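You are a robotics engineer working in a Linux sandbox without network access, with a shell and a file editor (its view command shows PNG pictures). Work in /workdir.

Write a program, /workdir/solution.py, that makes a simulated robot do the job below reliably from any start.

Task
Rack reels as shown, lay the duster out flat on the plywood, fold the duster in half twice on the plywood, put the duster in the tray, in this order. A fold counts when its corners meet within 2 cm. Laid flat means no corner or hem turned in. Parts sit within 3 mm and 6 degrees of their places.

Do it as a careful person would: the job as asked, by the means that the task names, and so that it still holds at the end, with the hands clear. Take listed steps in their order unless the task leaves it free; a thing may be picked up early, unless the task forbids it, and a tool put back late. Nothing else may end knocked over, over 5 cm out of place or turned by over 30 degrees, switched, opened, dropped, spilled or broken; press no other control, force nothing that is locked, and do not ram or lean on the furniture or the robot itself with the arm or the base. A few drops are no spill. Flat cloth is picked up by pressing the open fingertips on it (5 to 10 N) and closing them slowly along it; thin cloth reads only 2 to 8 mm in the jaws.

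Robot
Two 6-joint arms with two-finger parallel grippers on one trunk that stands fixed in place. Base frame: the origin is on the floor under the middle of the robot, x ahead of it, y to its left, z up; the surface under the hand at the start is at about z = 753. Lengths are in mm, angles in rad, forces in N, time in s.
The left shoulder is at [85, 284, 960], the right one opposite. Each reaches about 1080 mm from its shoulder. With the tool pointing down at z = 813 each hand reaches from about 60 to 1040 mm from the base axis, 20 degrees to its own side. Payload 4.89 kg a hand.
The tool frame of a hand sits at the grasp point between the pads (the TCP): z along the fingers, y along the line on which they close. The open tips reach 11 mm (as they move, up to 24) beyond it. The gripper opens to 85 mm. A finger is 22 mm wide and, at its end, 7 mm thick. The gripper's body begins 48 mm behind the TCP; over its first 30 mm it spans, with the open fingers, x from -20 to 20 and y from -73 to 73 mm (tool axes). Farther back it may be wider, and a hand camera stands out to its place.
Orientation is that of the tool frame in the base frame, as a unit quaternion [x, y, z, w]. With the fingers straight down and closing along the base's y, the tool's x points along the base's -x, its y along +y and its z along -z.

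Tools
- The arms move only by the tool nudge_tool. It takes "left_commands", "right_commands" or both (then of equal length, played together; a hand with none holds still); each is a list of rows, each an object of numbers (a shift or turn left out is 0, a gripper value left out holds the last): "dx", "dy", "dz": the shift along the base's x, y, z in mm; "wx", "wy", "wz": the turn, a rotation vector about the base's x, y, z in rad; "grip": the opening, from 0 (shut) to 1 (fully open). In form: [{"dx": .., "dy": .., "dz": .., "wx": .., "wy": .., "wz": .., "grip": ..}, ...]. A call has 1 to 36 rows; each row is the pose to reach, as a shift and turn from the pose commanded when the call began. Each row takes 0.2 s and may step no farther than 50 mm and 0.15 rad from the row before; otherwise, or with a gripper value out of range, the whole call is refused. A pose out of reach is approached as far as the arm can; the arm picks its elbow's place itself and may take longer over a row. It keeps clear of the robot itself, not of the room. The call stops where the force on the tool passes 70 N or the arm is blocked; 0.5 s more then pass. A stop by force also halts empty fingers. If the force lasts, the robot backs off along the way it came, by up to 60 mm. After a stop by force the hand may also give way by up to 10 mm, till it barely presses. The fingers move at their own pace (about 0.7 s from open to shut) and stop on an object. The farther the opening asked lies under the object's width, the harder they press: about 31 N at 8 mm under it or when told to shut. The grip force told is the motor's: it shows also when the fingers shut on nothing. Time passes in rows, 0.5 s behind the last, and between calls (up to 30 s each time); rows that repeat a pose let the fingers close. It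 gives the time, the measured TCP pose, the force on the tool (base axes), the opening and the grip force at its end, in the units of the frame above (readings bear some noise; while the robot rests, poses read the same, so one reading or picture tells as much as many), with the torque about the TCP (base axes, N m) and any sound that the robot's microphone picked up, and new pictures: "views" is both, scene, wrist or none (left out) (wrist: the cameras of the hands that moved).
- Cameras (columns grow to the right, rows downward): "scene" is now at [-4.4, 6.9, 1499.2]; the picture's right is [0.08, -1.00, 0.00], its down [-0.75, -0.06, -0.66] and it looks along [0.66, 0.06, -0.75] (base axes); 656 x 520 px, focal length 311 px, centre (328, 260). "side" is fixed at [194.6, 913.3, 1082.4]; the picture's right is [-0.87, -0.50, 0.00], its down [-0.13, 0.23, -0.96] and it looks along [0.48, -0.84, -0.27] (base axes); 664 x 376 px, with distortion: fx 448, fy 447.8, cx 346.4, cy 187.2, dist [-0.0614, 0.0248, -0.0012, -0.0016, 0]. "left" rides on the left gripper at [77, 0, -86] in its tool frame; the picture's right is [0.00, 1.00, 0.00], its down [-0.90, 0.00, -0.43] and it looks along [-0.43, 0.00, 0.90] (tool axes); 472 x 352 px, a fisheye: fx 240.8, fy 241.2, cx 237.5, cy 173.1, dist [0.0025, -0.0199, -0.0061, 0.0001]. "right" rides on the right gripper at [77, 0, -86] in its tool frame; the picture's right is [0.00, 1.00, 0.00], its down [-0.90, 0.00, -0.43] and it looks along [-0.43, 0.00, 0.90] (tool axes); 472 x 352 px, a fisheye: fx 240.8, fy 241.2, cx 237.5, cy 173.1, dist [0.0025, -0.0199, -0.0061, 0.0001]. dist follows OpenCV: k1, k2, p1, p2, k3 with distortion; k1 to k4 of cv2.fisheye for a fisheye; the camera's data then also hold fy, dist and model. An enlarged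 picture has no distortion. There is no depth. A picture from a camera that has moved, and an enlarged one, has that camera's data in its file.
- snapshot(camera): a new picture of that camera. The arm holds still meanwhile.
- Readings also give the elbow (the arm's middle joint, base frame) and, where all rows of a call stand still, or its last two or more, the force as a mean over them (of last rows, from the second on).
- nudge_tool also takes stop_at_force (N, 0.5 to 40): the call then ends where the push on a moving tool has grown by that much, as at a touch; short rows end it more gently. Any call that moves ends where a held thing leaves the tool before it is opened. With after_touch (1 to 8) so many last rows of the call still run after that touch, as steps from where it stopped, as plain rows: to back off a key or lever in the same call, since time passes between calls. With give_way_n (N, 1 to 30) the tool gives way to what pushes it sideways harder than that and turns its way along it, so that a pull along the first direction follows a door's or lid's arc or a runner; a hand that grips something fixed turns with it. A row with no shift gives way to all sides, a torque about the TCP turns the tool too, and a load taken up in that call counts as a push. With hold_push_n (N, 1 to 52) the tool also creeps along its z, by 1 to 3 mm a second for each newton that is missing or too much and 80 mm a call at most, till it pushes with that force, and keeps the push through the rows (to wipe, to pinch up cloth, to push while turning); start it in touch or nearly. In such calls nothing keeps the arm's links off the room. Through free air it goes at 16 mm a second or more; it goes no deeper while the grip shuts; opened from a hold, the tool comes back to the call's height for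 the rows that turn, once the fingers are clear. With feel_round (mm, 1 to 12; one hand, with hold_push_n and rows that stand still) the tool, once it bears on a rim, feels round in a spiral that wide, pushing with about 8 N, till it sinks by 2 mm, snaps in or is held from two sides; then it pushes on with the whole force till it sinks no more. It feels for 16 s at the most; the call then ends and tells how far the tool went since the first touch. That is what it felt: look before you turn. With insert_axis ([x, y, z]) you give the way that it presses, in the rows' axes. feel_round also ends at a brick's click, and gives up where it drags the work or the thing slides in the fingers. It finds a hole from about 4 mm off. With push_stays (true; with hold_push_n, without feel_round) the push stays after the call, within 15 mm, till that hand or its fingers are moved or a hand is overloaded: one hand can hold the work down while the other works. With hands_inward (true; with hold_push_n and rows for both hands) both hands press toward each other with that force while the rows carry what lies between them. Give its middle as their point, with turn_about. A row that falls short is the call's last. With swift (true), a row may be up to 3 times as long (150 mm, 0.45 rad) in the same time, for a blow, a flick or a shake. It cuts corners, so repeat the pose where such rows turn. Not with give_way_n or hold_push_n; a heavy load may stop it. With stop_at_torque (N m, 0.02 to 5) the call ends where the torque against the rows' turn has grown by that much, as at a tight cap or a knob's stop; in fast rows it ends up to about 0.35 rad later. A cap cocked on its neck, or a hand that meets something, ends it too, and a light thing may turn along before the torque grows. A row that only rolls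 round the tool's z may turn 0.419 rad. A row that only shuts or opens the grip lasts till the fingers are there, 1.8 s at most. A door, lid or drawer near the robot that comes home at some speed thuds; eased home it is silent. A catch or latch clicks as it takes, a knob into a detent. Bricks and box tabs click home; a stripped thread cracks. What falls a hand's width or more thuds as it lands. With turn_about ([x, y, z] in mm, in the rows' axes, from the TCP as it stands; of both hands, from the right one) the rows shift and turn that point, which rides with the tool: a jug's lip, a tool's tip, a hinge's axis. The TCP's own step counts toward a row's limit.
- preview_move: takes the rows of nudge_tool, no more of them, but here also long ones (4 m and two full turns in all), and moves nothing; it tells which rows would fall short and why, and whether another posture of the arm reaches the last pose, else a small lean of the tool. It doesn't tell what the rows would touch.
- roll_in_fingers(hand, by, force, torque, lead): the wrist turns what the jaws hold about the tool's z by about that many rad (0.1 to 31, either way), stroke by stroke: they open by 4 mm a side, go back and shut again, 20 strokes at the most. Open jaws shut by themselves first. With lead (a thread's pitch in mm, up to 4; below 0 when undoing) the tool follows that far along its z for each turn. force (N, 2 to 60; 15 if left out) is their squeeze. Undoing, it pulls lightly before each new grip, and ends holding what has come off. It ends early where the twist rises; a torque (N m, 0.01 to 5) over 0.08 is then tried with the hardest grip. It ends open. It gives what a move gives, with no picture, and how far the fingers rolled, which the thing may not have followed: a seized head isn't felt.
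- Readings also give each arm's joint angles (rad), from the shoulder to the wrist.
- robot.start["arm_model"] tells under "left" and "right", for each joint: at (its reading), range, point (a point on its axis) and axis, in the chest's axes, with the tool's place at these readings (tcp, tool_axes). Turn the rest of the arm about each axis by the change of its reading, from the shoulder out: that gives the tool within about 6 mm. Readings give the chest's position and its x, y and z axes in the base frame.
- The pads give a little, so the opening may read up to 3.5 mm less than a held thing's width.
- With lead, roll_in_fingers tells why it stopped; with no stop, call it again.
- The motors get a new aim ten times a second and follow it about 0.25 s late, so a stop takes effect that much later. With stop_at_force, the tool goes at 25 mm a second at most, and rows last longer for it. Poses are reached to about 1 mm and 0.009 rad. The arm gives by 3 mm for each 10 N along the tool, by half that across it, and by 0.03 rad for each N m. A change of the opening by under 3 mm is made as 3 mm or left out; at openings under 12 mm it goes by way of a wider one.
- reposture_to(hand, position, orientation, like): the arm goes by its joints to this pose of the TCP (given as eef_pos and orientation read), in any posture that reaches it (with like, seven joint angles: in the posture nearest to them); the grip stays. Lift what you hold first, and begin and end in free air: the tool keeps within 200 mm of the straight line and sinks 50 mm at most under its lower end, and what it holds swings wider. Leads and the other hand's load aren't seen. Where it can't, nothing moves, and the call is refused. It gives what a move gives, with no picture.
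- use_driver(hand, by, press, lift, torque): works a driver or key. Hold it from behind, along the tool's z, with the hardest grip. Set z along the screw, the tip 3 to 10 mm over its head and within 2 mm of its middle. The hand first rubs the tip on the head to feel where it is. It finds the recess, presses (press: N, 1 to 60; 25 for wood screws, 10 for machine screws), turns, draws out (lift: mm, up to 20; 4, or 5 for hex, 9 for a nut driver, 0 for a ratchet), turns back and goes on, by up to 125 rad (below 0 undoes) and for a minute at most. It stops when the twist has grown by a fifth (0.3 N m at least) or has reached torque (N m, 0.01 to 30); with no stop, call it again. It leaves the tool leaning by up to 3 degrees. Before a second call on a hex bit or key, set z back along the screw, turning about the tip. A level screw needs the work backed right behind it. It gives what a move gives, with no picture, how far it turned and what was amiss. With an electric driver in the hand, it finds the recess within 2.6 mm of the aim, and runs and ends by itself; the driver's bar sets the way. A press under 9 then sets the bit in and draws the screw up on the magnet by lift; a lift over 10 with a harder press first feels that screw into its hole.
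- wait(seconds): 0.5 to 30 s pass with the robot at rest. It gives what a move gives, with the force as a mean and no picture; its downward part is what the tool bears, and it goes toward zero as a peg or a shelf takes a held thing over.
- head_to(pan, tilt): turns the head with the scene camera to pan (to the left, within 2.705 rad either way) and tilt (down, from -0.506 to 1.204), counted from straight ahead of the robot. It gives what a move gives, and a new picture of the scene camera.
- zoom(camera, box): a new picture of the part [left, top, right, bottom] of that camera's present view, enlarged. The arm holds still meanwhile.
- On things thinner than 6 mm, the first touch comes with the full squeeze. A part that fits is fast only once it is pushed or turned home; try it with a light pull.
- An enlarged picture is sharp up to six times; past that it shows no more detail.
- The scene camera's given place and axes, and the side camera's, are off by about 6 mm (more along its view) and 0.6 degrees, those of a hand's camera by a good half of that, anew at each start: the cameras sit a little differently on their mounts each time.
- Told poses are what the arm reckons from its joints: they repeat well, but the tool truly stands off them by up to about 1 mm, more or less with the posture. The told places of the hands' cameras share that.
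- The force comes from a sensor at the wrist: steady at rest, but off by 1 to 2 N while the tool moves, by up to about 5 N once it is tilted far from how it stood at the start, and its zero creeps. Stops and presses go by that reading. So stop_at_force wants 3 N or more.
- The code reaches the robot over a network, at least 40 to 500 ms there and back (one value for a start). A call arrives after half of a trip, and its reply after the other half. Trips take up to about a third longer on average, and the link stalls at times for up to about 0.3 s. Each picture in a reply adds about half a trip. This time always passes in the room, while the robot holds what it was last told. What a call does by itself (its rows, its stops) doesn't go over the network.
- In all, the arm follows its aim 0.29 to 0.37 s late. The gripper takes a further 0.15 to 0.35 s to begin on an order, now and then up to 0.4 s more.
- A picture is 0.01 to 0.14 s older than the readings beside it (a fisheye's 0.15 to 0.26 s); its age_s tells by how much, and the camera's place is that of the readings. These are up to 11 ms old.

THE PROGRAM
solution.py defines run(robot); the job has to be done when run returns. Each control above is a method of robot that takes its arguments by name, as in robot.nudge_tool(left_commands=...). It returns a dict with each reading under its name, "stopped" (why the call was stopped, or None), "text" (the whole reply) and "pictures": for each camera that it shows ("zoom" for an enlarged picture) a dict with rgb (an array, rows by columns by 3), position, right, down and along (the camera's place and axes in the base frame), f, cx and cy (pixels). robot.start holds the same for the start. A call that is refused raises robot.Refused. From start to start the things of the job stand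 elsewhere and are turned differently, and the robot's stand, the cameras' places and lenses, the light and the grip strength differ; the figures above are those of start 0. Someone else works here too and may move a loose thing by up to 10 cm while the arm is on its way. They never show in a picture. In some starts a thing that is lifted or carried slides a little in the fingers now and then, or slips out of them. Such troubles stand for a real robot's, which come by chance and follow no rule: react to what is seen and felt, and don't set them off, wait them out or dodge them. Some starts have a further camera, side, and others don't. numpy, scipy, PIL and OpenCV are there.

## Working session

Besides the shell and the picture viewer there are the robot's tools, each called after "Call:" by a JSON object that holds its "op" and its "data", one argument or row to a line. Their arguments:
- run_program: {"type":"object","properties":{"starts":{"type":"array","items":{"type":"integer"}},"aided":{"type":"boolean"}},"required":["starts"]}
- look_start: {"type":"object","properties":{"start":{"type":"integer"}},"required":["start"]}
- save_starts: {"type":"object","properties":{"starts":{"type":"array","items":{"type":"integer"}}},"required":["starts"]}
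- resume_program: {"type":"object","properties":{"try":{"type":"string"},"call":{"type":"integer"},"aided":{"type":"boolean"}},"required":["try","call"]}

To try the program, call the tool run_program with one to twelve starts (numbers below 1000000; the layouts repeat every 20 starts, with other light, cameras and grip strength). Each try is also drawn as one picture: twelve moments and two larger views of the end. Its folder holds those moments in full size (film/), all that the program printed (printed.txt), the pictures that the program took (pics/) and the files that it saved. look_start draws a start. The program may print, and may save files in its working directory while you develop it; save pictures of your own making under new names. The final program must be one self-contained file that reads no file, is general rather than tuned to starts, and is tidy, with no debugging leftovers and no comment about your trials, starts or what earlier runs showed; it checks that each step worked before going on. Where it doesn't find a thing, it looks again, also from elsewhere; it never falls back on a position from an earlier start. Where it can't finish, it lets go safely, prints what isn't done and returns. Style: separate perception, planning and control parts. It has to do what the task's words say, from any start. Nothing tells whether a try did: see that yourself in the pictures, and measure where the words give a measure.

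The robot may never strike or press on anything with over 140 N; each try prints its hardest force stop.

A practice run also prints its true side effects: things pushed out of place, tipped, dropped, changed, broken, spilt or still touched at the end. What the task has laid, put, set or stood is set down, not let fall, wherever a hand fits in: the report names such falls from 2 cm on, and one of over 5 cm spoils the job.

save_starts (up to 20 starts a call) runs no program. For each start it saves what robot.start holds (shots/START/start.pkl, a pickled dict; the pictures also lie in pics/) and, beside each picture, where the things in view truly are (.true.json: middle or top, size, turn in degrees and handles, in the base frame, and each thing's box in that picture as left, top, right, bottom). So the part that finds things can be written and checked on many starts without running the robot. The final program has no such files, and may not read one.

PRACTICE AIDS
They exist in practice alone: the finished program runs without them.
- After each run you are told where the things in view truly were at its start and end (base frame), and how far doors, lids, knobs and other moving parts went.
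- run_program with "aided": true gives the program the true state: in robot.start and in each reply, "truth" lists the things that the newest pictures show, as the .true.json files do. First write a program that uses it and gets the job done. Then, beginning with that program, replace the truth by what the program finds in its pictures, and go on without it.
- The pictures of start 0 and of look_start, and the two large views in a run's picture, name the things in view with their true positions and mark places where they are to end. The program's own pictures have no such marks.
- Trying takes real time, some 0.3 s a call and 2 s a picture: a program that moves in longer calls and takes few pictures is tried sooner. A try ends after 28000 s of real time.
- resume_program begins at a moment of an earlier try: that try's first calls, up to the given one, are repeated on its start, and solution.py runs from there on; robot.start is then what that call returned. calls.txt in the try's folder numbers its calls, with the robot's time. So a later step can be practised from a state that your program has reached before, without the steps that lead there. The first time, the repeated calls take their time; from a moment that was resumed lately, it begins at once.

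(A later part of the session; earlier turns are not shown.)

```bash
cd /workdir && python3 dev/sum.py 029 | cut -c1-250 | grep -v things | sed 's/| 1 0\.3.*F c/c/' | grep -v -E "step [01]:" ; grep -h "out of reach" runs/029_*/moves.txt | sed 's/{.*}//; s/F\[[^]]*\]//g' | cut -c1-260 | head -5; for s in 4 7 19 20 34; do echo == $s; grep -E "seated|TROUBLE" runs/029_start$s/log.txt | cut -c1-110 | sed 's/seated //' | tr '\n' ';'; echo; done
```

```text
== 029_start4
[404.2] after step 2: open 0.26 top 785 [[3, 8], [3, -5], [5, -4]] MAX 13 | 3 0.246 [154.5 147.3 146.4 151.1] [212.5 211.1] T | p[1] g[8.8] | again [-11.3 2.9] 
[442.0] after step 3: open 0.27 top 781 [[1, 2], [4, -10], [1, -10]] MAX 12 | 4 0.255 [157.5 155.1 141.4 151.5] [215.1 212.7] T
== 029_start7
[315.6] after step 2: open 0.27 top 786 [[6, 1], [5, -8], [5, -7]] MAX 9 | 3 0.252 [154.9 149.3 144.9 152.5] [214.8 210.4] T | p[1] g[8.3] | again None 
[348.5] after step 3: open 0.26 top 788 [[5, -4], [6, -14], [-1, -13]] MAX 15 | 4 0.262 [159. 154.2 142.1 153. ] [214.2 215.6] T
== 029_start19
[311.3] after step 2: open 0.28 top 785 [[2, 4], [1, -7], [3, -5]] MAX 11 | 3 0.251 [156.4 149.3 146. 151.9] [213.3 213.3] T | p[1] g[7.0] | TROUBLE the fingers did not take up the cloth as planned
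[336.4] after step 3: open 0.26 top 784 [[-3, 3], [-2, -9], [2, -7]] MAX 12 | 4 0.251 [155. 149.2 145.1 153.1] [213.9 211.9] T | 3 0.251 [155. 149.2 145.1 153.1] [213.9 211.9] T | p[2] g[7.0] | TROUBLE the fingers did not take up the cloth as planned
[359.1] after step 3: open 0.27 top 784 [[-4, 3], [-2, -9], [1, -7]] MAX 12 | 4 0.251 [154.5 149.7 145.7 152.3] [213.9 211.8] T | 3 0.251 [154.5 149.7 145.7 152.3] [213.9 211.8] T | p[1] g[6.7] | TROUBLE the fingers did not take up the cloth as plann
[381.5] after step 3: open 0.27 top 784 [[-6, 1], [-3, -11], [0, -8]] MAX 12 | 4 0.251 [155.9 148.5 145.6 152.5] [214. 211.8] T | 3 0.251 [155.9 148.5 145.6 152.5] [214. 211.8] T
== 029_start20
 | TROUBLE a move was cut short: stopped in row 5 (left hand): the held thing left the tool; the commanded pose is now the measured o | TROUBLE a move was cut short: stopped in row 5 (left hand): the held thing left the tool; the commanded pose is no
[414.6] after step 2: open 0.27 top 785 [[4, 3], [2, -8], [1, -5]] MAX 11 | 3 0.250 [155.9 149.6 145.7 150.5] [213.4 211.9] T | p[1] g[7.8] | again [-7.5 -4.1] 
[448.2] after step 3: open 0.26 top 783 [[9, 1], [7, -12], [6, -10]] MAX 14 | 4 0.262 [160.3 157.5 145.3 151.6] [217.2 217.2] T
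== 029_start22
[359.1] after step 2: open 0.27 top 786 [[1, 7], [-1, -4], [7, -6]] MAX 14 | 3 0.250 [152.8 151.2 146. 151. ] [212.5 212.5] T | p[1] g[8.4] | again [-3. 1.5] 
[395.1] after step 3: open 0.27 top 783 [[5, 4], [5, -7], [8, -11]] MAX 15 | 4 0.262 [160.2 157. 144.6 152.2] [217.2 216.5] T
== 029_start33
[357.8] after step 2: open 0.26 top 785 [[6, 6], [3, -6], [3, -3]] MAX 12 | 3 0.250 [156. 150.6 143. 151.3] [213.7 211.1] T | p[2] g[7.9] | again None 
[391.8] after step 3: open 0.27 top 782 [[4, 2], [6, -10], [1, -9]] MAX 12 | 4 0.251 [154.3 154.2 140.8 150.2] [212.2 211.5] T
== 029_start34
[376.8] after step 2: open 0.26 top 786 [[8, -1], [5, -11], [4, -7]] MAX 12 | 3 0.252 [157.2 148.8 147.1 149.5] [214.7 211.4] T | p[1] g[8.3] | again [-9.4 0.1] 
[414.9] after step 3: open 0.26 top 788 [[5, -2], [6, -14], [-2, -12]] MAX 15 | 4 0.255 [157.3 153. 138.3 151.8] [209.9 214.2] T
== 029_start37
[425.5] after step 2: open 0.26 top 784 [[6, 3], [4, -9], [3, -5]] MAX 12 | 3 0.252 [156.3 150. 145.9 151. ] [214.5 211.9] T | p[1] g[7.6] | again [-14.9 1.3] 
[464.2] after step 3: open 0.27 top 782 [[11, -2], [12, -14], [2, -12]] MAX 18 | 4 0.269 [160. 160.6 144.1 154. ] [217.5 219.7] T
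== 4
[60.5] 2.8 0.92 true -94.0 -90.0;[85.4] 0.1 0.88 true -93.0 -90.0;[112.0] -0.4 0.88 true 2.0 -90.0;[136.7] -2.7 0.88 true -92.0 -90.0;[149.6] TROUBLE a move was cut short: stopped in row 5 (left hand): the held thing left the tool; the commande;[181.6] -5.5 0.94 true -1.0 -90.0;[193.5] 1.6 0.89 true -7.0 -90.0;[217.2] -2.5 0.90 true -92.0 -90.0;[229.8] TROUBLE the jaws did not close on the small blue reel;[261.8] 0.4 0.89 true 89.0 -90.0;[284.4] -1.0 0.90 true -89.0 -90.0;[307.1] -0.6 0.92 true 180.0 -90.0;
== 7
[49.4] 0.2 0.96 true -4.0 88.0;[68.7] 1.6 0.86 true -92.0 88.0;[88.0] -1.8 0.88 true -93.0 88.0;[107.2] -2.2 0.93 true 86.0 88.0;[116.2] TROUBLE the jaws did not close on the medium green reel;[143.0] -5.0 0.90 true -94.0 88.0;[151.5] 0.2 0.92 true -99.0 88.0;[170.5] 6.0 0.92 true -94.0 88.0;[179.0] -1.2 0.90 true -87.0 88.0;[196.4] 1.8 0.90 true -4.0 88.0;[214.1] -0.1 0.83 true -3.0 88.0;[230.8] 0.3 0.89 true -92.0 88.0;
== 19
[50.6] 1.9 0.94 true -90.0 -90.0;[70.7] 1.9 0.93 true -92.0 -90.0;[92.3] -0.5 0.88 true -180.0 -90.0;[111.5] -7.5 0.88 true 1.0 -90.0;[121.0] -0.9 0.94 true -6.0 -90.0;[140.9] -9.4 0.92 true 2.0 -90.0;[150.5] 0.4 0.94 true -7.0 -90.0;[170.4] -1.6 0.97 true 89.0 -90.0;[189.6] 0.4 0.89 true 179.0 -90.0;[208.3] -0.8 0.93 true 90.0 -90.0;[225.7] 1.8 0.89 true -92.0 -90.0;[330.0] TROUBLE the fingers did not take up the cloth as planned;[352.6] TROUBLE the fingers did not take up the cloth as planned;[375.1] TROUBLE the fingers did not take up the cloth as planned;
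== 20
[40.0] TROUBLE a move was cut short: stopped in row 5 (left hand): the held thing left the tool; the commanded;[66.5] 0.1 0.93 true -96.0 85.0;[76.7] TROUBLE a move was cut short: stopped in row 5 (left hand): the held thing left the tool; the commanded;[94.2] TROUBLE a move was cut short: stopped in row 6 (left hand): the held thing left the tool; the commanded;[122.7] -1.2 0.93 true -95.0 85.0;[142.8] 2.6 0.89 true -95.0 85.0;[152.2] TROUBLE a move was cut short: stopped in row 5 (left hand): the held thing left the tool; the commande;[175.9] -8.6 0.92 true 87.0 85.0;[185.0] -0.7 0.92 true 79.0 85.0;[209.4] 7.5 0.93 true -95.0 85.0;[218.3] -1.0 0.92 true -87.0 85.0;[228.1] TROUBLE a move was cut short: stopped in row 6 (left hand): the held thing left the tool; the commande;[251.4] -4.5 0.93 true -96.0 85.0;[260.3] 0.9 0.94 true -100.0 85.0;[269.2] TROUBLE the jaws did not close on the small blue reel;[293.2] 0.8 0.93 true -96.0 85.0;[310.5] -0.7 0.92 true 85.0 85.0;[329.4] 1.2 0.90 true 84.0 85.0;
== 34
[61.0] 1.1 0.88 true 171.0 -100.0;[86.2] 2.0 0.86 true -100.0 -100.0;[111.9] 2.3 0.90 true -100.0 -100.0;[136.9] -3.0 0.90 true -101.0 -100.0;[162.1] 10.0 0.90 true 78.0 -100.0;[175.2] 0.0 0.86 true 88.0 -100.0;[200.3] -1.9 0.89 true -96.0 -100.0;[225.4] 0.5 0.85 true 170.0 -100.0;[248.3] -1.6 0.90 true 173.0 -100.0;[271.2] 0.2 0.90 true -10.0 -100.0;
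```

```bash
cd /workdir && ls src dev && wc -l src/*.py && cat src/a_head.py src/b_camera.py src/c_reels.py
```

```text
dev:
build.sh
carry_tpl.py
common.py
e1.py
e2.py
e3.py
e4.py
e5.py
e6.py
e7.py
e8.py
e9.py
go.sh
hooks.py
lib0.py
m0.png
m12.png
m18.png
m6.png
mont.py
o.png
o2.png
sum.py
t1.py
t2.py
t3.py
t4.py
t5.py
t_reels.py
v.sh
x_c.py
x_carry.py
x_cloth.py
x_obs.py
x_t.py
x_v.py

src:
a_head.py
b_camera.py
c_reels.py
d_cloth.py
f_plan.py
g_clothplan.py
h_control.py
j_reeljob.py
k_clothjob.py
z_run.py
   76 src/a_head.py
  100 src/b_camera.py
  235 src/c_reels.py
  144 src/d_cloth.py
   97 src/f_plan.py
  153 src/g_clothplan.py
  121 src/h_control.py
  203 src/j_reeljob.py
  173 src/k_clothjob.py
   28 src/z_run.py
 1330 total
"""Rack the reels, lay the duster out flat, fold it twice and put it in the tray.

The file has four parts: perception (pictures to places), planning (places to hand poses),
control (hand poses to robot calls) and the job, which runs the steps and checks each one.
Lengths are in mm, angles in rad, places in the robot's base frame.
"""
import itertools
from dataclasses import dataclass, field, replace

import cv2
import numpy as np
from scipy import ndimage
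from scipy.optimize import least_squares
from scipy.spatial.transform import Rotation

# The bench and the things on it.
PLYWOOD_Z = 753.0
TABLE_Z = 750.0
PLYWOOD_SIZE = (436.0, 416.0)
TRAY_FLOOR_Z = 754.0
TRAY_RIM_Z = 780.0
TRAY_SIDE = 226.0
COLOURS = ("red", "green", "blue")
REEL_SIZES = ("large", "medium", "small")  # the order in which the leaflet stacks them
REEL_RADII = (27.0, 22.0, 17.0)
REEL_HEIGHT = 24.0
HUB_RADIUS = 6.0
RIM_INSET = 0.85  # from a reel's outside to the middle of its bright rim
DISC_RADIUS = 32.0
DISC_Z = 759.0
PEG_PITCH = 76.0
PEG_TOP_Z = 840.0
DUSTER_SIDE = 312.0
HEAP, FLAT, HALVED, QUARTERED, STOWED = range(5)  # the duster's stages

UP = np.array([0.0, 0.0, 1.0])


def at(xy, z):
    """The point above xy at height z."""
    return np.array([xy[0], xy[1], z], float)


def unit(vector):
    return np.asarray(vector, float) / max(np.linalg.norm(vector), 1e-9)


def heading(angle):
    return np.array([np.cos(angle), np.sin(angle)])


def bearing(vector):
    return float(np.arctan2(vector[1], vector[0]))


def left_of(vector):
    return np.array([-vector[1], vector[0]])


def wrap(angle, period=2 * np.pi):
    return (angle + period / 2) % period - period / 2


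def distance(a, b):
    """The level distance between two places."""
    return float(np.hypot(a[0] - b[0], a[1] - b[1]))


def refine(misses, first, steps, tolerance, loss="cauchy"):
    """The values near `first` that make the misses least, and the misses left; `steps` are usual changes."""
    first, steps = np.asarray(first, float), np.asarray(steps, float)
    fit = least_squares(lambda change: misses(first + change * steps), np.zeros(len(first)), loss=loss,
                        f_scale=tolerance, max_nfev=60)
    return first + fit.x * steps, fit.fun


# ======================================================================================
# Perception: cameras
# ======================================================================================

class View:
    """A picture with its camera. `mend` is a shift and a turn of the camera, in its own axes."""

    def __init__(self, picture, mend=np.zeros(6)):
        self.picture = picture
        self.rgb = picture["rgb"]
        told = np.column_stack([picture["right"], picture["down"], picture["along"]])
        self.position = np.asarray(picture["position"], float) + told @ mend[:3]
        self.axes = told @ Rotation.from_rotvec(mend[3:]).as_matrix()
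        self.focal = np.array([picture["f"], picture.get("fy", picture["f"])])
        self.centre = np.array([picture["cx"], picture["cy"]])
        self.fisheye = picture["dist"] if picture.get("model") == "fisheye" else None

    def project(self, points):
        local = (np.asarray(points, float) - self.position) @ self.axes
        if self.fisheye is None:
            return local[..., :2] / np.maximum(local[..., 2:], 1e-3) * self.focal + self.centre
        off_axis = np.maximum(np.linalg.norm(local[..., :2], axis=-1, keepdims=True), 1e-9)
        angle = np.minimum(np.arctan2(off_axis, local[..., 2:]), 1.4)
        bent = angle * (1 + sum(k * angle ** (2 * i + 2) for i, k in enumerate(self.fisheye)))
        return local[..., :2] / off_axis * bent * self.focal + self.centre

    def on_plane(self, pixels, point, normal=UP):
        """Where the rays through these pixels of an undistorted picture meet a plane."""
        flat = (np.asarray(pixels, float) - self.centre) / self.focal
        rays = np.concatenate([flat, np.ones_like(flat[..., :1])], axis=-1) @ self.axes.T
        reach = ((point - self.position) @ normal) / (rays @ normal)
        return self.position + rays * reach[..., None]

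    def sample(self, points):
        """The colours at a 2-D array of points; black where the picture does not reach."""
        pixels = (self.project(points) - 0.5).astype(np.float32)
        return cv2.remap(self.rgb.astype(np.float32), pixels, None, cv2.INTER_LINEAR)


class PlanView:
    """A view redrawn as seen from straight above, true to scale at height z."""

    def __init__(self, view, centre, half, z, cell=1.0):
        self.corner = np.asarray(centre[:2], float) + half
        self.cell = cell
        count = int(2 * half / cell) + 1
        places = self.place(np.stack(np.meshgrid(np.arange(count), np.arange(count)), axis=-1))
        self.rgb = view.sample(np.dstack([places, np.full((count, count), z)]))
        self.seen = self.rgb.max(axis=2) > 0

    def place(self, cells):
        return self.corner - np.asarray(cells, float)[..., ::-1] * self.cell

    def cells(self, places):
        return (self.corner - np.asarray(places, float)[..., :2])[..., ::-1] / self.cell

    def read(self, image, places):
        cells = self.cells(places)
        return ndimage.map_coordinates(image, [cells[..., 1], cells[..., 0]], order=1)

    def ring_mean(self, image, inner, outer):
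        """The mean of the image over a ring round each cell."""
        reach = int(np.ceil(outer / self.cell)) + 1
        radius = np.hypot(*np.mgrid[-reach:reach + 1, -reach:reach + 1]) * self.cell
        kernel = np.clip(np.minimum(radius - inner, outer - radius) / self.cell + 0.5, 0, 1)
        return cv2.filter2D(image, -1, (kernel / kernel.sum()).astype(np.float32))

    def peaks(self, score, least, apart):
        """The places of the score's local maxima, best first."""
        size = int(2 * apart / self.cell) + 1
        rows, columns = np.nonzero((score >= ndimage.maximum_filter(score, size)) & (score > least))
        order = np.argsort(-score[rows, columns])
        return self.place(np.column_stack([columns, rows])[order])


def calibrate(sightings):
    """The mend of a hand camera that makes its sightings of the same circles agree.

    Each sighting is (view, name of the circle, the circle as it was found, its true radius).
    """
    places = {name: circle.centre[:2] for _, name, circle, _ in sightings}
    cross = np.array([[1, 0, 0], [0, 1, 0], [-1, 0, 0], [0, -1, 0]])
    marks = [view.project(circle.centre + cross * circle.radius) for view, _, circle, _ in sightings]
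    spread = np.array([4.0, 4.0, 8.0, 0.007, 0.007, 0.007])

    def misses(values):
        found = dict(zip(places, values[6:].reshape(-1, 2)))
        mended = {view: View(view.picture, values[:6] * spread) for view in {s[0] for s in sightings}}
        errors = [values[:6]]
        for (view, name, circle, radius), pixels in zip(sightings, marks):
            points = mended[view].on_plane(pixels, circle.centre)[:, :2]
            middle = points.mean(axis=0)
            size = np.linalg.norm(points - middle, axis=1).mean()
            errors += [(middle - found[name]) / 0.6, [(size - radius) / 0.25]]
        return np.concatenate(errors)

    first = np.concatenate([np.zeros(6), *places.values()])
    return refine(misses, first, np.ones(len(first)), 1.0, "soft_l1")[0][:6] * spread


# ======================================================================================
# Perception: reels and rack
# ======================================================================================

@dataclass
class Circle:
    centre: np.ndarray
    radius: float
    share: float  # how much of its outline was seen


@dataclass
class Reel:
    colour: int
    size: int
    spokes: float  # the bearing of one of its four spokes
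    rim: Circle
    normal: np.ndarray = field(default_factory=UP.copy)

    @property
    def top(self):
        return self.rim.centre

    @property
    def radius(self):
        return REEL_RADII[self.size]


@dataclass
class Rack:
    middle: np.ndarray
    axis: float  # the bearing from the blue peg to the red one
    levels: list  # how many reels each peg carries

    def peg(self, colour):
        return self.middle + heading(self.axis) * PEG_PITCH * (1 - colour)


def reel_name(colour, size):
    return f"{REEL_SIZES[size]} {COLOURS[colour]} reel"


def tint(rgb, colour):
    """How far one colour channel stands out over the other two."""
    others = np.delete(rgb, colour, axis=-1).max(axis=-1)
    return (rgb[..., colour] - others) / (rgb.mean(axis=-1) + 15)


def whiteness(rgb):
    return rgb.min(axis=-1)


def circle_points(centre, radii, normal=UP, count=72):
    """Points round a centre, as an array of angles by radii; the first angle is along x."""
    first = unit(np.array([1.0, 0, 0]) - normal * normal[0])
    angles = np.arange(count) * 2 * np.pi / count
    ways = np.outer(np.cos(angles), first) + np.outer(np.sin(angles), np.cross(normal, first))
    return centre + ways[:, None, :] * np.asarray(radii, float)[None, :, None]


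def rim_ridge(rgb):
    """How much each place along a ray looks like the middle of a reel's bright rim."""
    level = ndimage.gaussian_filter1d(whiteness(rgb), 2.0, axis=1)
    inside, outside = np.roll(level, 9, axis=1), np.roll(level, -9, axis=1)
    return (level - np.maximum((inside + outside) / 2, inside)) / (level.max(axis=1)[:, None] + 15)


def rim_edge(rgb):
    """How much each place along a ray looks like the inner edge of a rim that is seen from close by."""
    level = ndimage.gaussian_filter1d(whiteness(rgb), 1.0, axis=1)
    return (np.roll(level, -2, axis=1) - np.roll(level, 2, axis=1)) / (level.max(axis=1)[:, None] + 15)


def disc_edge(rgb, colour):
    """How much each place along a ray looks like the edge of a coloured disc."""
    level = ndimage.gaussian_filter1d(tint(rgb, colour), 2.0, axis=1)
    return 1.7 * (np.roll(level, 5, axis=1) - np.roll(level, -5, axis=1))


def trace_circle(view, centre, radius, feature, reach, normal=UP):
    """The points near a circle where rays from its middle meet the feature."""
    points = circle_points(centre, radius + np.arange(-reach - 2.5, reach + 2.6, 0.25), normal)
    rgb = view.sample(points)
    response = feature(rgb)
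    rays, best = np.arange(len(points)), response[:, 10:-10].argmax(axis=1) + 10
    return points[rays, best][(response[rays, best] > 0.07) & (rgb.max(axis=2).min(axis=1) > 0)]


def fit_circle(view, centre, radius, feature, reach):
    """The level circle of about this radius near `centre`."""
    circle = Circle(np.array(centre, float), radius, 0.0)
    for width in (reach, 2.0):
        points = trace_circle(view, circle.centre, circle.radius, feature, width)[:, :2]
        if len(points) < 12:
            return Circle(circle.centre, radius, 0.0)
        grid = np.arange(-width, width + 0.1, 0.5)
        trials = circle.centre[:2] + np.stack(np.meshgrid(grid, grid), axis=-1).reshape(-1, 2)
        off = np.linalg.norm(points - trials[:, None], axis=2) - circle.radius
        first = trials[np.exp(-(off / 1.2) ** 2).sum(axis=1).argmax()]
        fit = least_squares(lambda v: np.linalg.norm(points - v[:2], axis=1) - v[2] * radius, [*first, 1.0],
                            bounds=([-np.inf, -np.inf, 0.92], [np.inf, np.inf, 1.08]), loss="cauchy", f_scale=0.4)
        circle = Circle(at(fit.x, centre[2]), fit.x[2] * radius, np.sum(np.abs(fit.fun) < 0.9) / 72)
    return circle


def read_face(view, top, radius, normal=UP):
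    """The colour of a reel's face, how strong it is, the spokes' bearing and how clear they are."""
    rgb = view.sample(circle_points(top, np.linspace(HUB_RADIUS + 3, radius - 4, 8), normal, 120))
    tints = [np.median(tint(rgb, colour)) for colour in range(3)]
    level = whiteness(rgb).mean(axis=1)
    wave = np.fft.rfft(level)
    return int(np.argmax(tints)), max(tints), -np.angle(wave[4]) / 4, abs(wave[4]) / (abs(wave[0]) + 1)


def rim_score(plan, radius):
    """How much each cell looks like the middle of a reel of this radius."""
    level = whiteness(plan.rgb)
    rings = [plan.ring_mean(level, r - 0.6, r + 0.6) for r in radius - RIM_INSET + np.arange(-4, 5)]
    return np.max([(rim - np.maximum((inside + outside) / 2, inside)) / (rim + 15)
                   for inside, rim, outside in zip(rings, rings[3:], rings[6:])], axis=0)


def disc_score(plan, colour):
    """How much each cell looks like the middle of one of the rack's discs."""
    level = np.clip(tint(plan.rgb, colour), -0.1, 0.4)
    return (plan.ring_mean(level, DISC_RADIUS - 4, DISC_RADIUS - 1)
            - plan.ring_mean(level, DISC_RADIUS + 1, DISC_RADIUS + 3))


def read_reel(view, top, size, reach=2.5):
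    """The upright reel of this size with its face near `top`, or None."""
    rim = fit_circle(view, top, REEL_RADII[size] - RIM_INSET, rim_ridge, reach)
    colour, strength, spokes, clear = read_face(view, rim.centre, rim.radius + RIM_INSET)
    return Reel(colour, size, spokes, rim) if rim.share > 0.6 and strength > 0.12 and clear > 0.08 else None


def find_reels(view, centre, half):
    """The reels that stand upright on the table."""
    plan = PlanView(view, centre, half, TABLE_Z + REEL_HEIGHT)
    coloured = np.max([plan.ring_mean(tint(plan.rgb, c), 8, 14) for c in range(3)], axis=0) > 0.1
    found = [read_reel(view, at(place, TABLE_Z + REEL_HEIGHT), size)
             for size, radius in enumerate(REEL_RADII)
             for place in plan.peaks(rim_score(plan, radius) * coloured, 0.12, 12)[:20]]
    reels = []
    for reel in sorted(filter(None, found), key=lambda r: -r.rim.share):
        if all(distance(reel.top, other.top) > 25 for other in reels):
            reels.append(reel)
    return reels


def stack_top(level):
    """The height of what lies uppermost on a peg that carries `level` reels."""
    return DISC_Z + REEL_HEIGHT * level


def read_peg(view, place, colour, levels=(3, 2, 1, 0), reach=4.0):
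    """The middle of a peg near `place` and the number of reels on it, or None."""
    for level in levels:
        if level == 0:
            disc = fit_circle(view, at(place, DISC_Z), DISC_RADIUS, lambda rgb: disc_edge(rgb, colour), reach)
            return (disc.centre[:2], 0) if disc.share > 0.55 else None
        reel = read_reel(view, at(place, stack_top(level)), level - 1, reach)
        if reel and reel.colour == colour:
            return reel.top[:2], level
    return None


def find_rack(view, centre, half):
    """The rack, known by a red, a green and a blue disc or stack in a row; or None."""
    pegs = [[], [], []]
    for level in range(4):
        plan = PlanView(view, centre, half, stack_top(level))
        rims = rim_score(plan, REEL_RADII[level - 1]) if level else None
        for colour in range(3):
            if level:
                places = plan.peaks(rims * (plan.ring_mean(tint(plan.rgb, colour), 8, 14) > 0.1), 0.12, 12)
            else:
                places = plan.peaks(disc_score(plan, colour), 0.04, 12)
            pegs[colour] += filter(None, (read_peg(view, place, colour, [level]) for place in places[:5]))
    racks = []
    for row in itertools.product(*pegs):
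        red, green, blue = places = np.array([place for place, _ in row])
        misfit = distance((red + blue) / 2, green) / 2.5 + abs(distance(red, blue) / PEG_PITCH - 2) / 0.12
        if misfit < 1.5:
            racks.append((misfit, Rack(places.mean(axis=0), bearing(red - blue), [])))
    if not racks:
        return None
    rack = min(racks, key=lambda entry: entry[0])[1]
    rack.levels = [max(level for place, level in pegs[c] if distance(place, rack.peg(c)) < 8) for c in range(3)]
    return rack


def on_rack(view, reel, rack):
    """Whether what looks like a reel on the table is the top of one of the stacks."""
    pixel = view.project(reel.top)
    return any(distance(view.on_plane(pixel, UP * stack_top(level)), rack.peg(reel.colour)) < 12
               for level in (1, 2, 3))


def find_held_reel(view, colour, size, top, across):
    """The reel in the jaws, which close along `across`; it may have slid or tipped between them."""
    rim, inner = REEL_RADII[size] - RIM_INSET, REEL_RADII[size] - 2 * RIM_INSET
    along = np.cross(across, UP)
    level = ndimage.gaussian_filter(whiteness(view.rgb).astype(np.float32), 1.5)

    def placed(values):
        normal = UP * np.cos(values[3]) + along * np.sin(values[3])
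        return top + along * values[0] + across * values[1] + UP * values[2], normal

    def contrast(values):
        centre, normal = placed(values)
        pixels = view.project(circle_points(centre, [rim, rim - 3.2, HUB_RADIUS, 3.0], normal, 36))
        band, wire, hub, hole = ndimage.map_coordinates(level, [pixels[..., 1], pixels[..., 0]], order=1).mean(0)
        return band - wire + 0.5 * (hub - hole)

    trials = itertools.product(np.arange(-12, 12.1, 1.5), [-1.5, 0, 1.5], np.arange(-10, 6.1, 2),
                               np.arange(-0.3, 0.31, 0.1))
    values = np.array(max(trials, key=contrast), float)
    for radius, feature, reach in ((rim, rim_ridge, 3.0), (inner, rim_edge, 1.5), (inner, rim_edge, 1.0)):
        centre, normal = placed(values)
        pixels = view.project(trace_circle(view, centre, radius, feature, reach, normal))
        if len(pixels) < 20:
            return None

        def misses(trial):
            middle, face = placed(trial)
            return np.linalg.norm(view.on_plane(pixels, middle, face) - middle, axis=1) - radius

        values, left = refine(misses, values, [1, 1, 1, 0.03], 0.3)
    centre, normal = placed(values)
    face, _, spokes, _ = read_face(view, centre, REEL_RADII[size], normal)
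    circle = Circle(centre, rim, np.sum(np.abs(left) < 0.6) / 72)
    return Reel(colour, size, spokes, circle, normal) if circle.share > 0.5 and face == colour else None
```

```bash
cd /workdir && cat src/f_plan.py src/h_control.py src/j_reeljob.py src/z_run.py
```

```text
# ======================================================================================
# Planning: hand poses
# ======================================================================================

SIDES = {"left": 1, "right": -1}
OPEN = 85.0
CAMERA_AHEAD, CAMERA_BEHIND = 77.0, 86.0  # a hand camera's place along the tool's x and -z
TRAVEL_Z = 895.0  # at this height the fingers and a reel in them pass over the pegs


@dataclass
class Pose:
    """Where a hand is to be; a gap of None leaves the fingers as they are."""
    position: np.ndarray
    rotation: Rotation
    gap: float = None

    def shifted(self, shift):
        return Pose(self.position + shift, self.rotation, self.gap)

    def raised_to(self, z):
        return Pose(at(self.position, z), self.rotation, self.gap)

    def with_gap(self, gap):
        return Pose(self.position, self.rotation, gap)


def facing_down(yaw):
    """Fingers straight down. At yaw 0 they close along y and the camera is on the robot's side."""
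    return Rotation.from_rotvec(UP * yaw) * Rotation.from_quat([0, 1, 0, 0])


def tip_reach(gap):
    """How far the fingertips stand beyond the TCP; they swing on links 57 mm long."""
    return np.sqrt(57.0 ** 2 - max(gap / 2 - 6.3, 0) ** 2) - 33.0


def within_reach(hand, position):
    """The nearest place at that height where the hand can point straight down."""
    foot = np.array([60.0, 420.0 * SIDES[hand]])  # where the arm's upright axis stands
    reach = 100 + np.sqrt(805.0 ** 2 - (position[2] - 718) ** 2)
    return at(foot + unit(position[:2] - foot) * min(distance(position, foot), reach), position[2])


def viewing_pose(hand, target, yaw, height, slant=0.25):
    """The pose whose camera, `height` over the table, has the target a little ahead of it."""
    place = np.asarray(target[:2]) + heading(yaw) * (CAMERA_AHEAD - slant * height)
    return Pose(within_reach(hand, at(place, TABLE_Z + height - CAMERA_BEHIND)), facing_down(yaw))


def resting_pose(hand):
    """Out of the other arm's way and out of the cameras' view."""
    return Pose(np.array([450.0, 480.0 * SIDES[hand], 1080.0]), facing_down(0), OPEN)


def clearance(tips, yaw, gap, posts):
    """The least room between a downright hand and upright posts (x, y, radius, height of the top)."""
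    parts = np.array([  # middle and half size ahead, half size across, underside above the tips
        [0, 11, gap / 2 + 9, 0], [0, 19, gap / 2 + 28, 25], [0, 22, 73, 62], [-CAMERA_AHEAD, 24, 24, 85]])
    posts = np.reshape(posts, (-1, 1, 4))
    offset = posts[..., :2] - tips[:2]
    ahead = np.maximum(np.abs(offset @ heading(yaw) - parts[:, 0]) - parts[:, 1], 0)
    across = np.maximum(np.abs(offset @ left_of(heading(yaw))) - parts[:, 2], 0)
    beside, above = np.hypot(ahead, across) - posts[..., 2], tips[2] + parts[:, 3] - posts[..., 3]
    room = np.where((beside > 0) & (above > 0), np.hypot(beside, above), np.maximum(beside, above))
    return room.min(initial=1000.0)


def rack_posts(rack):
    """The rack's pegs and what is stacked on them, as posts."""
    pegs = [(*rack.peg(colour), 4.0, PEG_TOP_Z) for colour in range(3)]
    return pegs + [(*rack.peg(colour), REEL_RADII[level], stack_top(level + 1))
                   for colour in range(3) for level in range(rack.levels[colour])]


def grip_depth(size):
    """How far the fingertips reach down a reel's side; a deeper grip on a large one puts the peg in the palm."""
    return 9.5 if size == 0 else 13.0


def plan_reel_grasp(reel, others, rack):
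    """The yaw and the pose, still open, that take a reel with most room and the camera on the robot's side."""
    gap = 2 * reel.radius + 18
    tips = reel.top - UP * grip_depth(reel.size)
    posts = rack_posts(rack) + [(*other.top[:2], other.radius, other.top[2]) for other in others]
    yaw = max(np.arange(-1.5, 1.51, 0.05),
              key=lambda y: min(clearance(tips, y, gap, posts), 16) - abs(y) - 14 * max(abs(y) - 0.7, 0))
    return yaw, Pose(tips + UP * tip_reach(2 * reel.radius), facing_down(yaw), gap)


def plan_reel_seat(hand, held, peg, axis):
    """The pose that has the held reel level on its place on a peg, with its spokes square to the rack."""
    level = Rotation.from_rotvec(np.cross(held.normal, UP))
    turn = Rotation.from_rotvec(UP * wrap(axis - held.spokes, np.pi / 2)) * level
    return Pose(at(peg, stack_top(held.size + 1)) + turn.apply(hand.position - held.top), turn * hand.rotation)


# ======================================================================================
# Control
# ======================================================================================

WIDE_BOX = [90, 5, 385, 250]  # the part of a hand camera's picture that the fingers leave free
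CLOSE_BOX = [110, 0, 365, 215]  # the part that shows what lies straight under the camera
NEAR_BOX = [142, 90, 332, 280]  # the part that shows the jaws and what lies under them
ROWS_PER_CALL = 36


class Trouble(Exception):
    """A step did not work; the job looks again and makes another attempt."""


class Arms:
    """Moves the hands through poses and keeps the newest readings."""

    def __init__(self, robot):
        self.robot = robot
        self.reading = robot.start
        self.mend = {"left": np.zeros(6), "right": np.zeros(6)}

    def pose(self, hand):
        return Pose(np.array(self.reading[hand + "_eef_pos"], float),
                    Rotation.from_quat(self.reading[hand + "_orientation"]))

    def gap(self, hand):
        return self.reading[hand + "_finger_gap"]

    def look(self, hand, box=WIDE_BOX):
        return View(self.robot.zoom(camera=hand, box=box)["pictures"]["zoom"], self.mend[hand])

    def look_round(self, pan):
        return View(self.robot.head_to(pan=pan, tilt=0.8)["pictures"]["scene"])

    def play(self, tracks, **options):
        """Run one pose a row for each hand; tell why the robot stopped early, or None."""
        origins = {hand: self.pose(hand) for hand in tracks}
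        for first in range(0, len(next(iter(tracks.values()))), ROWS_PER_CALL):
            commands = {}
            for hand, track in tracks.items():
                poses = track[first:first + ROWS_PER_CALL]
                commands[hand + "_commands"] = [self.row(origins[hand], pose) for pose in poses]
                origins[hand] = poses[-1]
            try:
                self.reading = self.robot.nudge_tool(views="none", **commands, **options)
            except self.robot.Refused as refusal:
                raise Trouble(f"a move was refused: {refusal}") from refusal
            if self.reading["stopped"]:
                break
        return self.reading["stopped"]

    @staticmethod
    def row(origin, pose):
        turn = (pose.rotation * origin.rotation.inv()).as_rotvec()
        row = dict(zip(("dx", "dy", "dz", "wx", "wy", "wz"), map(float, [*(pose.position - origin.position), *turn])))
        if pose.gap is not None:
            row["grip"] = float(np.clip(pose.gap / OPEN, 0, 1))
        return row

    def tracks(self, paths, step):
        """Cut the hands' paths into rows, so that the hands pass their waypoints together."""
        tracks = {hand: [self.pose(hand)] for hand in paths}
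        for goals in zip(*paths.values()):
            legs = [(track, track[-1], goal, goal.position - track[-1].position,
                     (goal.rotation * track[-1].rotation.inv()).as_rotvec())
                    for track, goal in zip(tracks.values(), goals)]
            count = max(int(max(np.linalg.norm(shift) / step, np.linalg.norm(turn) / 0.14)) + 1
                        for *_, shift, turn in legs)
            for track, start, goal, shift, turn in legs:
                track += [Pose(start.position + shift * share, Rotation.from_rotvec(turn * share) * start.rotation,
                               goal.gap) for share in np.arange(1, count + 1) / count]
        return {hand: track[1:] for hand, track in tracks.items()}

    def move(self, step=48.0, rest=0, **paths):
        """Move through free air, and stand still for `rest` rows at the end."""
        tracks = {hand: track + track[-1:] * rest for hand, track in self.tracks(paths, step).items()}
        stopped = self.play(tracks)
        if stopped:
            raise Trouble(f"a move was cut short: {stopped}")
        for hand, path in paths.items():
            if np.linalg.norm(self.pose(hand).position - path[-1].position) > 12:
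                raise Trouble(f"the {hand} hand did not reach its place")

    def feel(self, force, **goals):
        """Move slowly to the goals or to the first touch; tell whether there was one."""
        return bool(self.play(self.tracks({hand: [goal] for hand, goal in goals.items()}, 10.0), stop_at_force=force))

    def set_gap(self, **gaps):
        self.play({hand: [self.pose(hand).with_gap(gap)] for hand, gap in gaps.items()})

    def rise(self, hand, z):
        """Go straight up to height z, unless the hand is there already."""
        if self.pose(hand).position[2] < z - 3:
            self.move(**{hand: [self.pose(hand).raised_to(z)]})

    def travel(self, rest=0, **goals):
        """Lift both empty hands clear, then take each to its goal or else to its resting pose."""
        paths = {}
        for hand in SIDES:
            pose = self.pose(hand)
            paths[hand] = [pose.raised_to(max(pose.position[2], TRAVEL_Z)), goals.get(hand) or resting_pose(hand)]
        self.move(rest=rest, **paths)

    def take_up(self, pinches):
        """Press the open fingertips on the cloth and close them along it."""
        opened = {hand: pinch.closed_to(pinch.span) for hand, pinch in pinches.items()}
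        self.travel(**{hand: pose.raised_to(TRAVEL_Z) for hand, pose in opened.items()})
        self.move(step=30, **{hand: [pose.shifted(UP * 14)] for hand, pose in opened.items()})
        for _ in range(4):
            self.play({hand: [self.pose(hand)] * 7 for hand in pinches}, hold_push_n=7)
            if all(self.reading[hand + "_force"][2] > 4.5 for hand in pinches):
                break
        log("pressed", {hand: self.pose(hand).position - opened[hand].position for hand in pinches})  #DEV
        self.play({hand: [pose.shifted(UP * (self.pose(hand).position - opened[hand].position))
                          for pose in pinch.closing()] for hand, pinch in pinches.items()}, hold_push_n=7)
        log("closed", {hand: self.gap(hand) for hand in pinches})  #DEV
        if not all(pinch.bite[0] < self.gap(hand) < pinch.bite[1] for hand, pinch in pinches.items()):
            raise Trouble("the fingers did not take up the cloth as planned")


# ======================================================================================
# The job: racking the reels
# ======================================================================================

ATTEMPTS = 12


class GiveUp(Exception):
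    """A step cannot be finished."""


class Racking:
    """Stacks the reels on their pegs with the left hand: first the large, then the medium, then the small."""

    def __init__(self, arms):
        self.arms = arms
        self.area = arms.pose("left").position[:2] + [60.0, 0.0]
        self.reels = {}
        self.rack = None
        self.taken_from = None
        self.setback = "the reels did not stay on the rack"

    def run(self):
        for _ in range(ATTEMPTS):
            try:
                self.put_back()
                self.survey()
                if not self.wanted():
                    return
                if not self.arms.mend["left"].any():
                    self.calibrate_camera()
                while self.wanted():
                    reel, yaw = self.pick(self.wanted()[0])
                    self.place(reel, yaw)
                    self.square_up(reel)
                self.area = self.rack.middle
            except Trouble as trouble:
                log("TROUBLE", trouble)  #DEV
                self.setback = trouble
        raise GiveUp(self.setback)

    def wanted(self):
        """The reels that are not yet on the rack, in the order in which they are to go on it."""
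        return [(colour, size) for size in range(3) for colour in (2, 1, 0) if self.rack.levels[colour] <= size]

    def view_from(self, target, yaw, height):
        self.arms.rise("left", TRAVEL_Z)
        gap = None if self.taken_from else OPEN
        self.arms.move(left=[viewing_pose("left", target, yaw, height).with_gap(gap)], rest=2)
        return self.arms.look("left")

    def note_reels(self, view, centre, half):
        """Take down the loose reels that a view shows."""
        found = {(reel.colour, reel.size): reel for reel in reversed(find_reels(view, centre, half))
                 if not (self.rack and on_rack(view, reel, self.rack))}
        self.reels.update(found)
        return found

    def survey(self):
        """Find the rack and every reel that is still loose, looking from further places as needed."""
        self.reels, self.rack = {}, None
        for shift, yaw in (((0, 0), 0), ((0, 0), 0.7), ((100, 0), -0.5), ((-120, 0), 0), ((0, -220), 0),
                           ((0, 160), 0), ((-100, -350), -0.5), ((100, -350), 0)):
            target = self.area + shift
            view = self.view_from(target, yaw, 420)
            rack = find_rack(view, target, 400)
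            if rack and self.rack:
                self.rack.levels = list(map(max, rack.levels, self.rack.levels))
            self.rack = self.rack or rack
            self.note_reels(view, target, 400)
            log("survey", target, self.rack, sorted(self.reels))  #DEV
            if self.rack and all(key in self.reels for key in self.wanted()):
                self.reels = {key: self.reels[key] for key in self.wanted()}
                self.area = np.mean([reel.top[:2] for reel in self.reels.values()] + [self.rack.middle], axis=0)
                return
        lost = [reel_name(*key) for key in self.wanted() if key not in self.reels] if self.rack else ["rack"]
        raise GiveUp("not found: " + ", ".join(lost))

    def calibrate_camera(self):
        """Learn how the hand camera sits on its mount by looking at the reels from several sides."""
        sightings = []
        for yaw, height in ((0.0, 420), (1.0, 330), (0.0, 250), (-1.0, 330)):
            view = self.view_from(self.area, yaw, height)
            sightings += [(view, key, reel.rim, reel.radius - RIM_INSET)
                          for key, reel in self.note_reels(view, self.area, 330).items()]
        sightings = [s for s in sightings if distance(s[2].centre, self.reels[s[1]].top) < 25]
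        if sightings:
            self.arms.mend["left"] = calibrate(sightings)
        view = View(view.picture, self.arms.mend["left"])
        self.rack = find_rack(view, self.area, 400) or self.rack
        self.note_reels(view, self.area, 330)
        log("mend", self.arms.mend["left"][:3], np.degrees(self.arms.mend["left"][3:]) * 10, len(sightings), self.rack)  #DEV

    def plan_grasp(self, key):
        return plan_reel_grasp(self.reels[key], [r for k, r in self.reels.items() if k != key], self.rack)

    def pick(self, key):
        """Take a reel, after a last look from right above it."""
        arms = self.arms
        for _ in range(3):
            expected = self.reels[key].top
            yaw, grasp = self.plan_grasp(key)
            arms.rise("left", TRAVEL_Z)
            arms.move(left=[grasp.raised_to(TRAVEL_Z)], rest=2)
            if key not in self.note_reels(arms.look("left"), expected, 170):
                raise Trouble(f"the {reel_name(*key)} is no longer where it was")
            if distance(self.reels[key].top, expected) < 12:
                break
        reel = self.reels[key]
        yaw, grasp = self.plan_grasp(key)
        log("pick", reel_name(*key), reel.top, "moved", reel.top - expected, "err", terr(reel_name(*key), reel.top), "yaw %.2f" % yaw)  #DEV
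        arms.move(left=[grasp.raised_to(TRAVEL_Z - 15), grasp.shifted(UP * (grip_depth(reel.size) + 8))], step=35)
        if arms.feel(6, left=grasp):
            raise Trouble(f"the fingers met something above the {reel_name(*key)}")
        arms.set_gap(left=0.0)
        if not -4.5 < arms.gap("left") - 2 * reel.radius < 2.5:
            arms.set_gap(left=grasp.gap)
            raise Trouble(f"the jaws did not close on the {reel_name(*key)}")
        self.taken_from = grasp
        del self.reels[key]
        return reel, yaw

    def place(self, reel, yaw):
        """Bring the held reel over its peg, look at both, and thread it on."""
        arms, name = self.arms, reel_name(reel.colour, reel.size)
        for attempt in range(4):
            facing = wrap(yaw + self.rack.axis - reel.spokes, np.pi / 2)
            hover = Pose(at(self.rack.peg(reel.colour) + heading(facing) * 20, TRAVEL_Z + 10), facing_down(facing))
            arms.move(left=[arms.pose("left").raised_to(TRAVEL_Z), hover], step=40, rest=2)
            view, hand = arms.look("left", NEAR_BOX), arms.pose("left")
            top = hand.position + UP * (grip_depth(reel.size) - tip_reach(2 * reel.radius))
            held = find_held_reel(view, reel.colour, reel.size, top, at(left_of(heading(facing)), 0))
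            if held is None or arms.gap("left") < 2 * reel.radius - 5:
                raise Trouble(f"the {name} does not sit in the jaws")
            peg = read_peg(view, self.rack.peg(reel.colour), reel.colour, [reel.size], reach=6.0)
            log("held", held.top - top, np.degrees(held.normal[:2]), "%.2f" % held.rim.share, "err", terr(name, held.top), "peg", peg and peg[0] - self.rack.peg(reel.colour), "err", peg and perr(reel.colour, peg[0], self.rack))  #DEV
            if peg is None:
                self.find_rack_again()
                if self.rack.levels[reel.colour] != reel.size:
                    raise Trouble(f"the peg is not ready for the {name}")
            elif self.thread(plan_reel_seat(hand, held, peg[0], self.rack.axis), reel.size, attempt > 0):
                self.rack.levels[reel.colour] += 1
                return self.release(reel)
        raise Trouble(f"the {name} did not go onto its peg")

    def square_up(self, reel):
        """Look at the reel that was just racked, and turn it on its peg if its spokes are not square."""
        arms, top = self.arms, at(self.rack.peg(reel.colour), stack_top(reel.size + 1))
        for _ in range(3):
            above = arms.pose("left")
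            seated = read_reel(arms.look("left", NEAR_BOX), top, reel.size, 4.0)
            if seated is None or seated.colour != reel.colour:
                raise Trouble(f"the {reel_name(reel.colour, reel.size)} is not to be seen on its peg")
            turn = wrap(self.rack.axis - seated.spokes, np.pi / 2)
            log("seated", "%.1f" % np.degrees(turn), "%.2f" % seated.rim.share, "true", _T.get(reel_name(reel.colour, reel.size), {}).get("yaw"), _T.get("reel rack", {}).get("yaw"))  #DEV
            if abs(turn) < 0.07:
                return
            grasp = Pose(seated.top + UP * (tip_reach(2 * reel.radius) - grip_depth(reel.size)), above.rotation)
            arms.move(step=25, left=[grasp.raised_to(TRAVEL_Z), grasp.shifted(UP * 20)])
            arms.feel(6, left=grasp)
            arms.set_gap(left=0.0)
            arms.move(left=[Pose(grasp.position, Rotation.from_rotvec(UP * turn) * grasp.rotation)], rest=1)
            self.release(reel)

    def release(self, reel):
        self.arms.set_gap(left=2 * reel.radius + 11)
        self.taken_from = None
        self.arms.move(left=[self.arms.pose("left").raised_to(TRAVEL_Z + 10)], rest=2)

    def find_rack_again(self):
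        for yaw in (0.0, 0.7, -0.7):
            target = (self.area + self.rack.middle) / 2
            rack = find_rack(self.view_from(target, yaw, 380), self.rack.middle, 300)
            if rack:
                self.rack = rack
                return
        raise Trouble("the rack is not to be seen")

    def thread(self, seat, size, search):
        """Lower the held reel over the peg to its seat; with `search`, feel for the peg if it is missed."""
        arms = self.arms
        run = PEG_TOP_Z - stack_top(size)
        arms.move(left=[seat.shifted(UP * (run + 14)), seat.shifted(UP * (run + 5))], step=25)
        arms.feel(7, left=seat.shifted(-UP * 3))
        if search and arms.pose("left").position[2] > seat.position[2] + run - 8:
            arms.play({"left": [arms.pose("left")] * 2}, hold_push_n=5, feel_round=5)
            arms.feel(7, left=arms.pose("left").raised_to(seat.position[2] - 3))
        log("thread", arms.pose("left").position - seat.position, arms.reading["left_force"], arms.reading["stopped"])  #DEV
        return arms.pose("left").position[2] < seat.position[2] + 6 and arms.gap("left") > 2 * REEL_RADII[size] - 5

    def put_back(self):
        """Set a reel that is still in the jaws down where it was taken, and lift the hand clear."""
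        arms, place = self.arms, self.taken_from
        self.taken_from = None
        if place and arms.gap("left") > 20:
            arms.rise("left", TRAVEL_Z)
            over = place.with_gap(None)
            arms.move(left=[over.raised_to(TRAVEL_Z), over.shifted(UP * 45)])
            arms.feel(5, left=over.shifted(-UP * 8))
            arms.set_gap(left=place.gap)
        arms.rise("left", TRAVEL_Z)


# ======================================================================================
# The job as a whole
# ======================================================================================

STEPS = ("rack the reels", "lay the duster out flat", "fold it once", "fold it again", "put it in the tray")


def attempt(action):
    """Do one step of clearing up; if it fails, the next one is still tried."""
    try:
        action()
    except Trouble as trouble:
        print(f"While clearing up: {trouble}.")


def run(robot):
    arms = Arms(robot)
    racking, folding = Racking(arms), None
    try:
        arms.travel(left=arms.pose("left"))
        racking.run()
        folding = Folding(arms, racking.rack)
        folding.run()
        print("The reels are racked, and the duster lies folded in the tray.")
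    except (GiveUp, Trouble, robot.Refused) as reason:
        print(f"Not done: {', '.join(STEPS[folding.stage + 1 if folding else 0:])} ({reason}).")
        attempt(folding.let_go if folding else racking.put_back)
    attempt(arms.travel)
```

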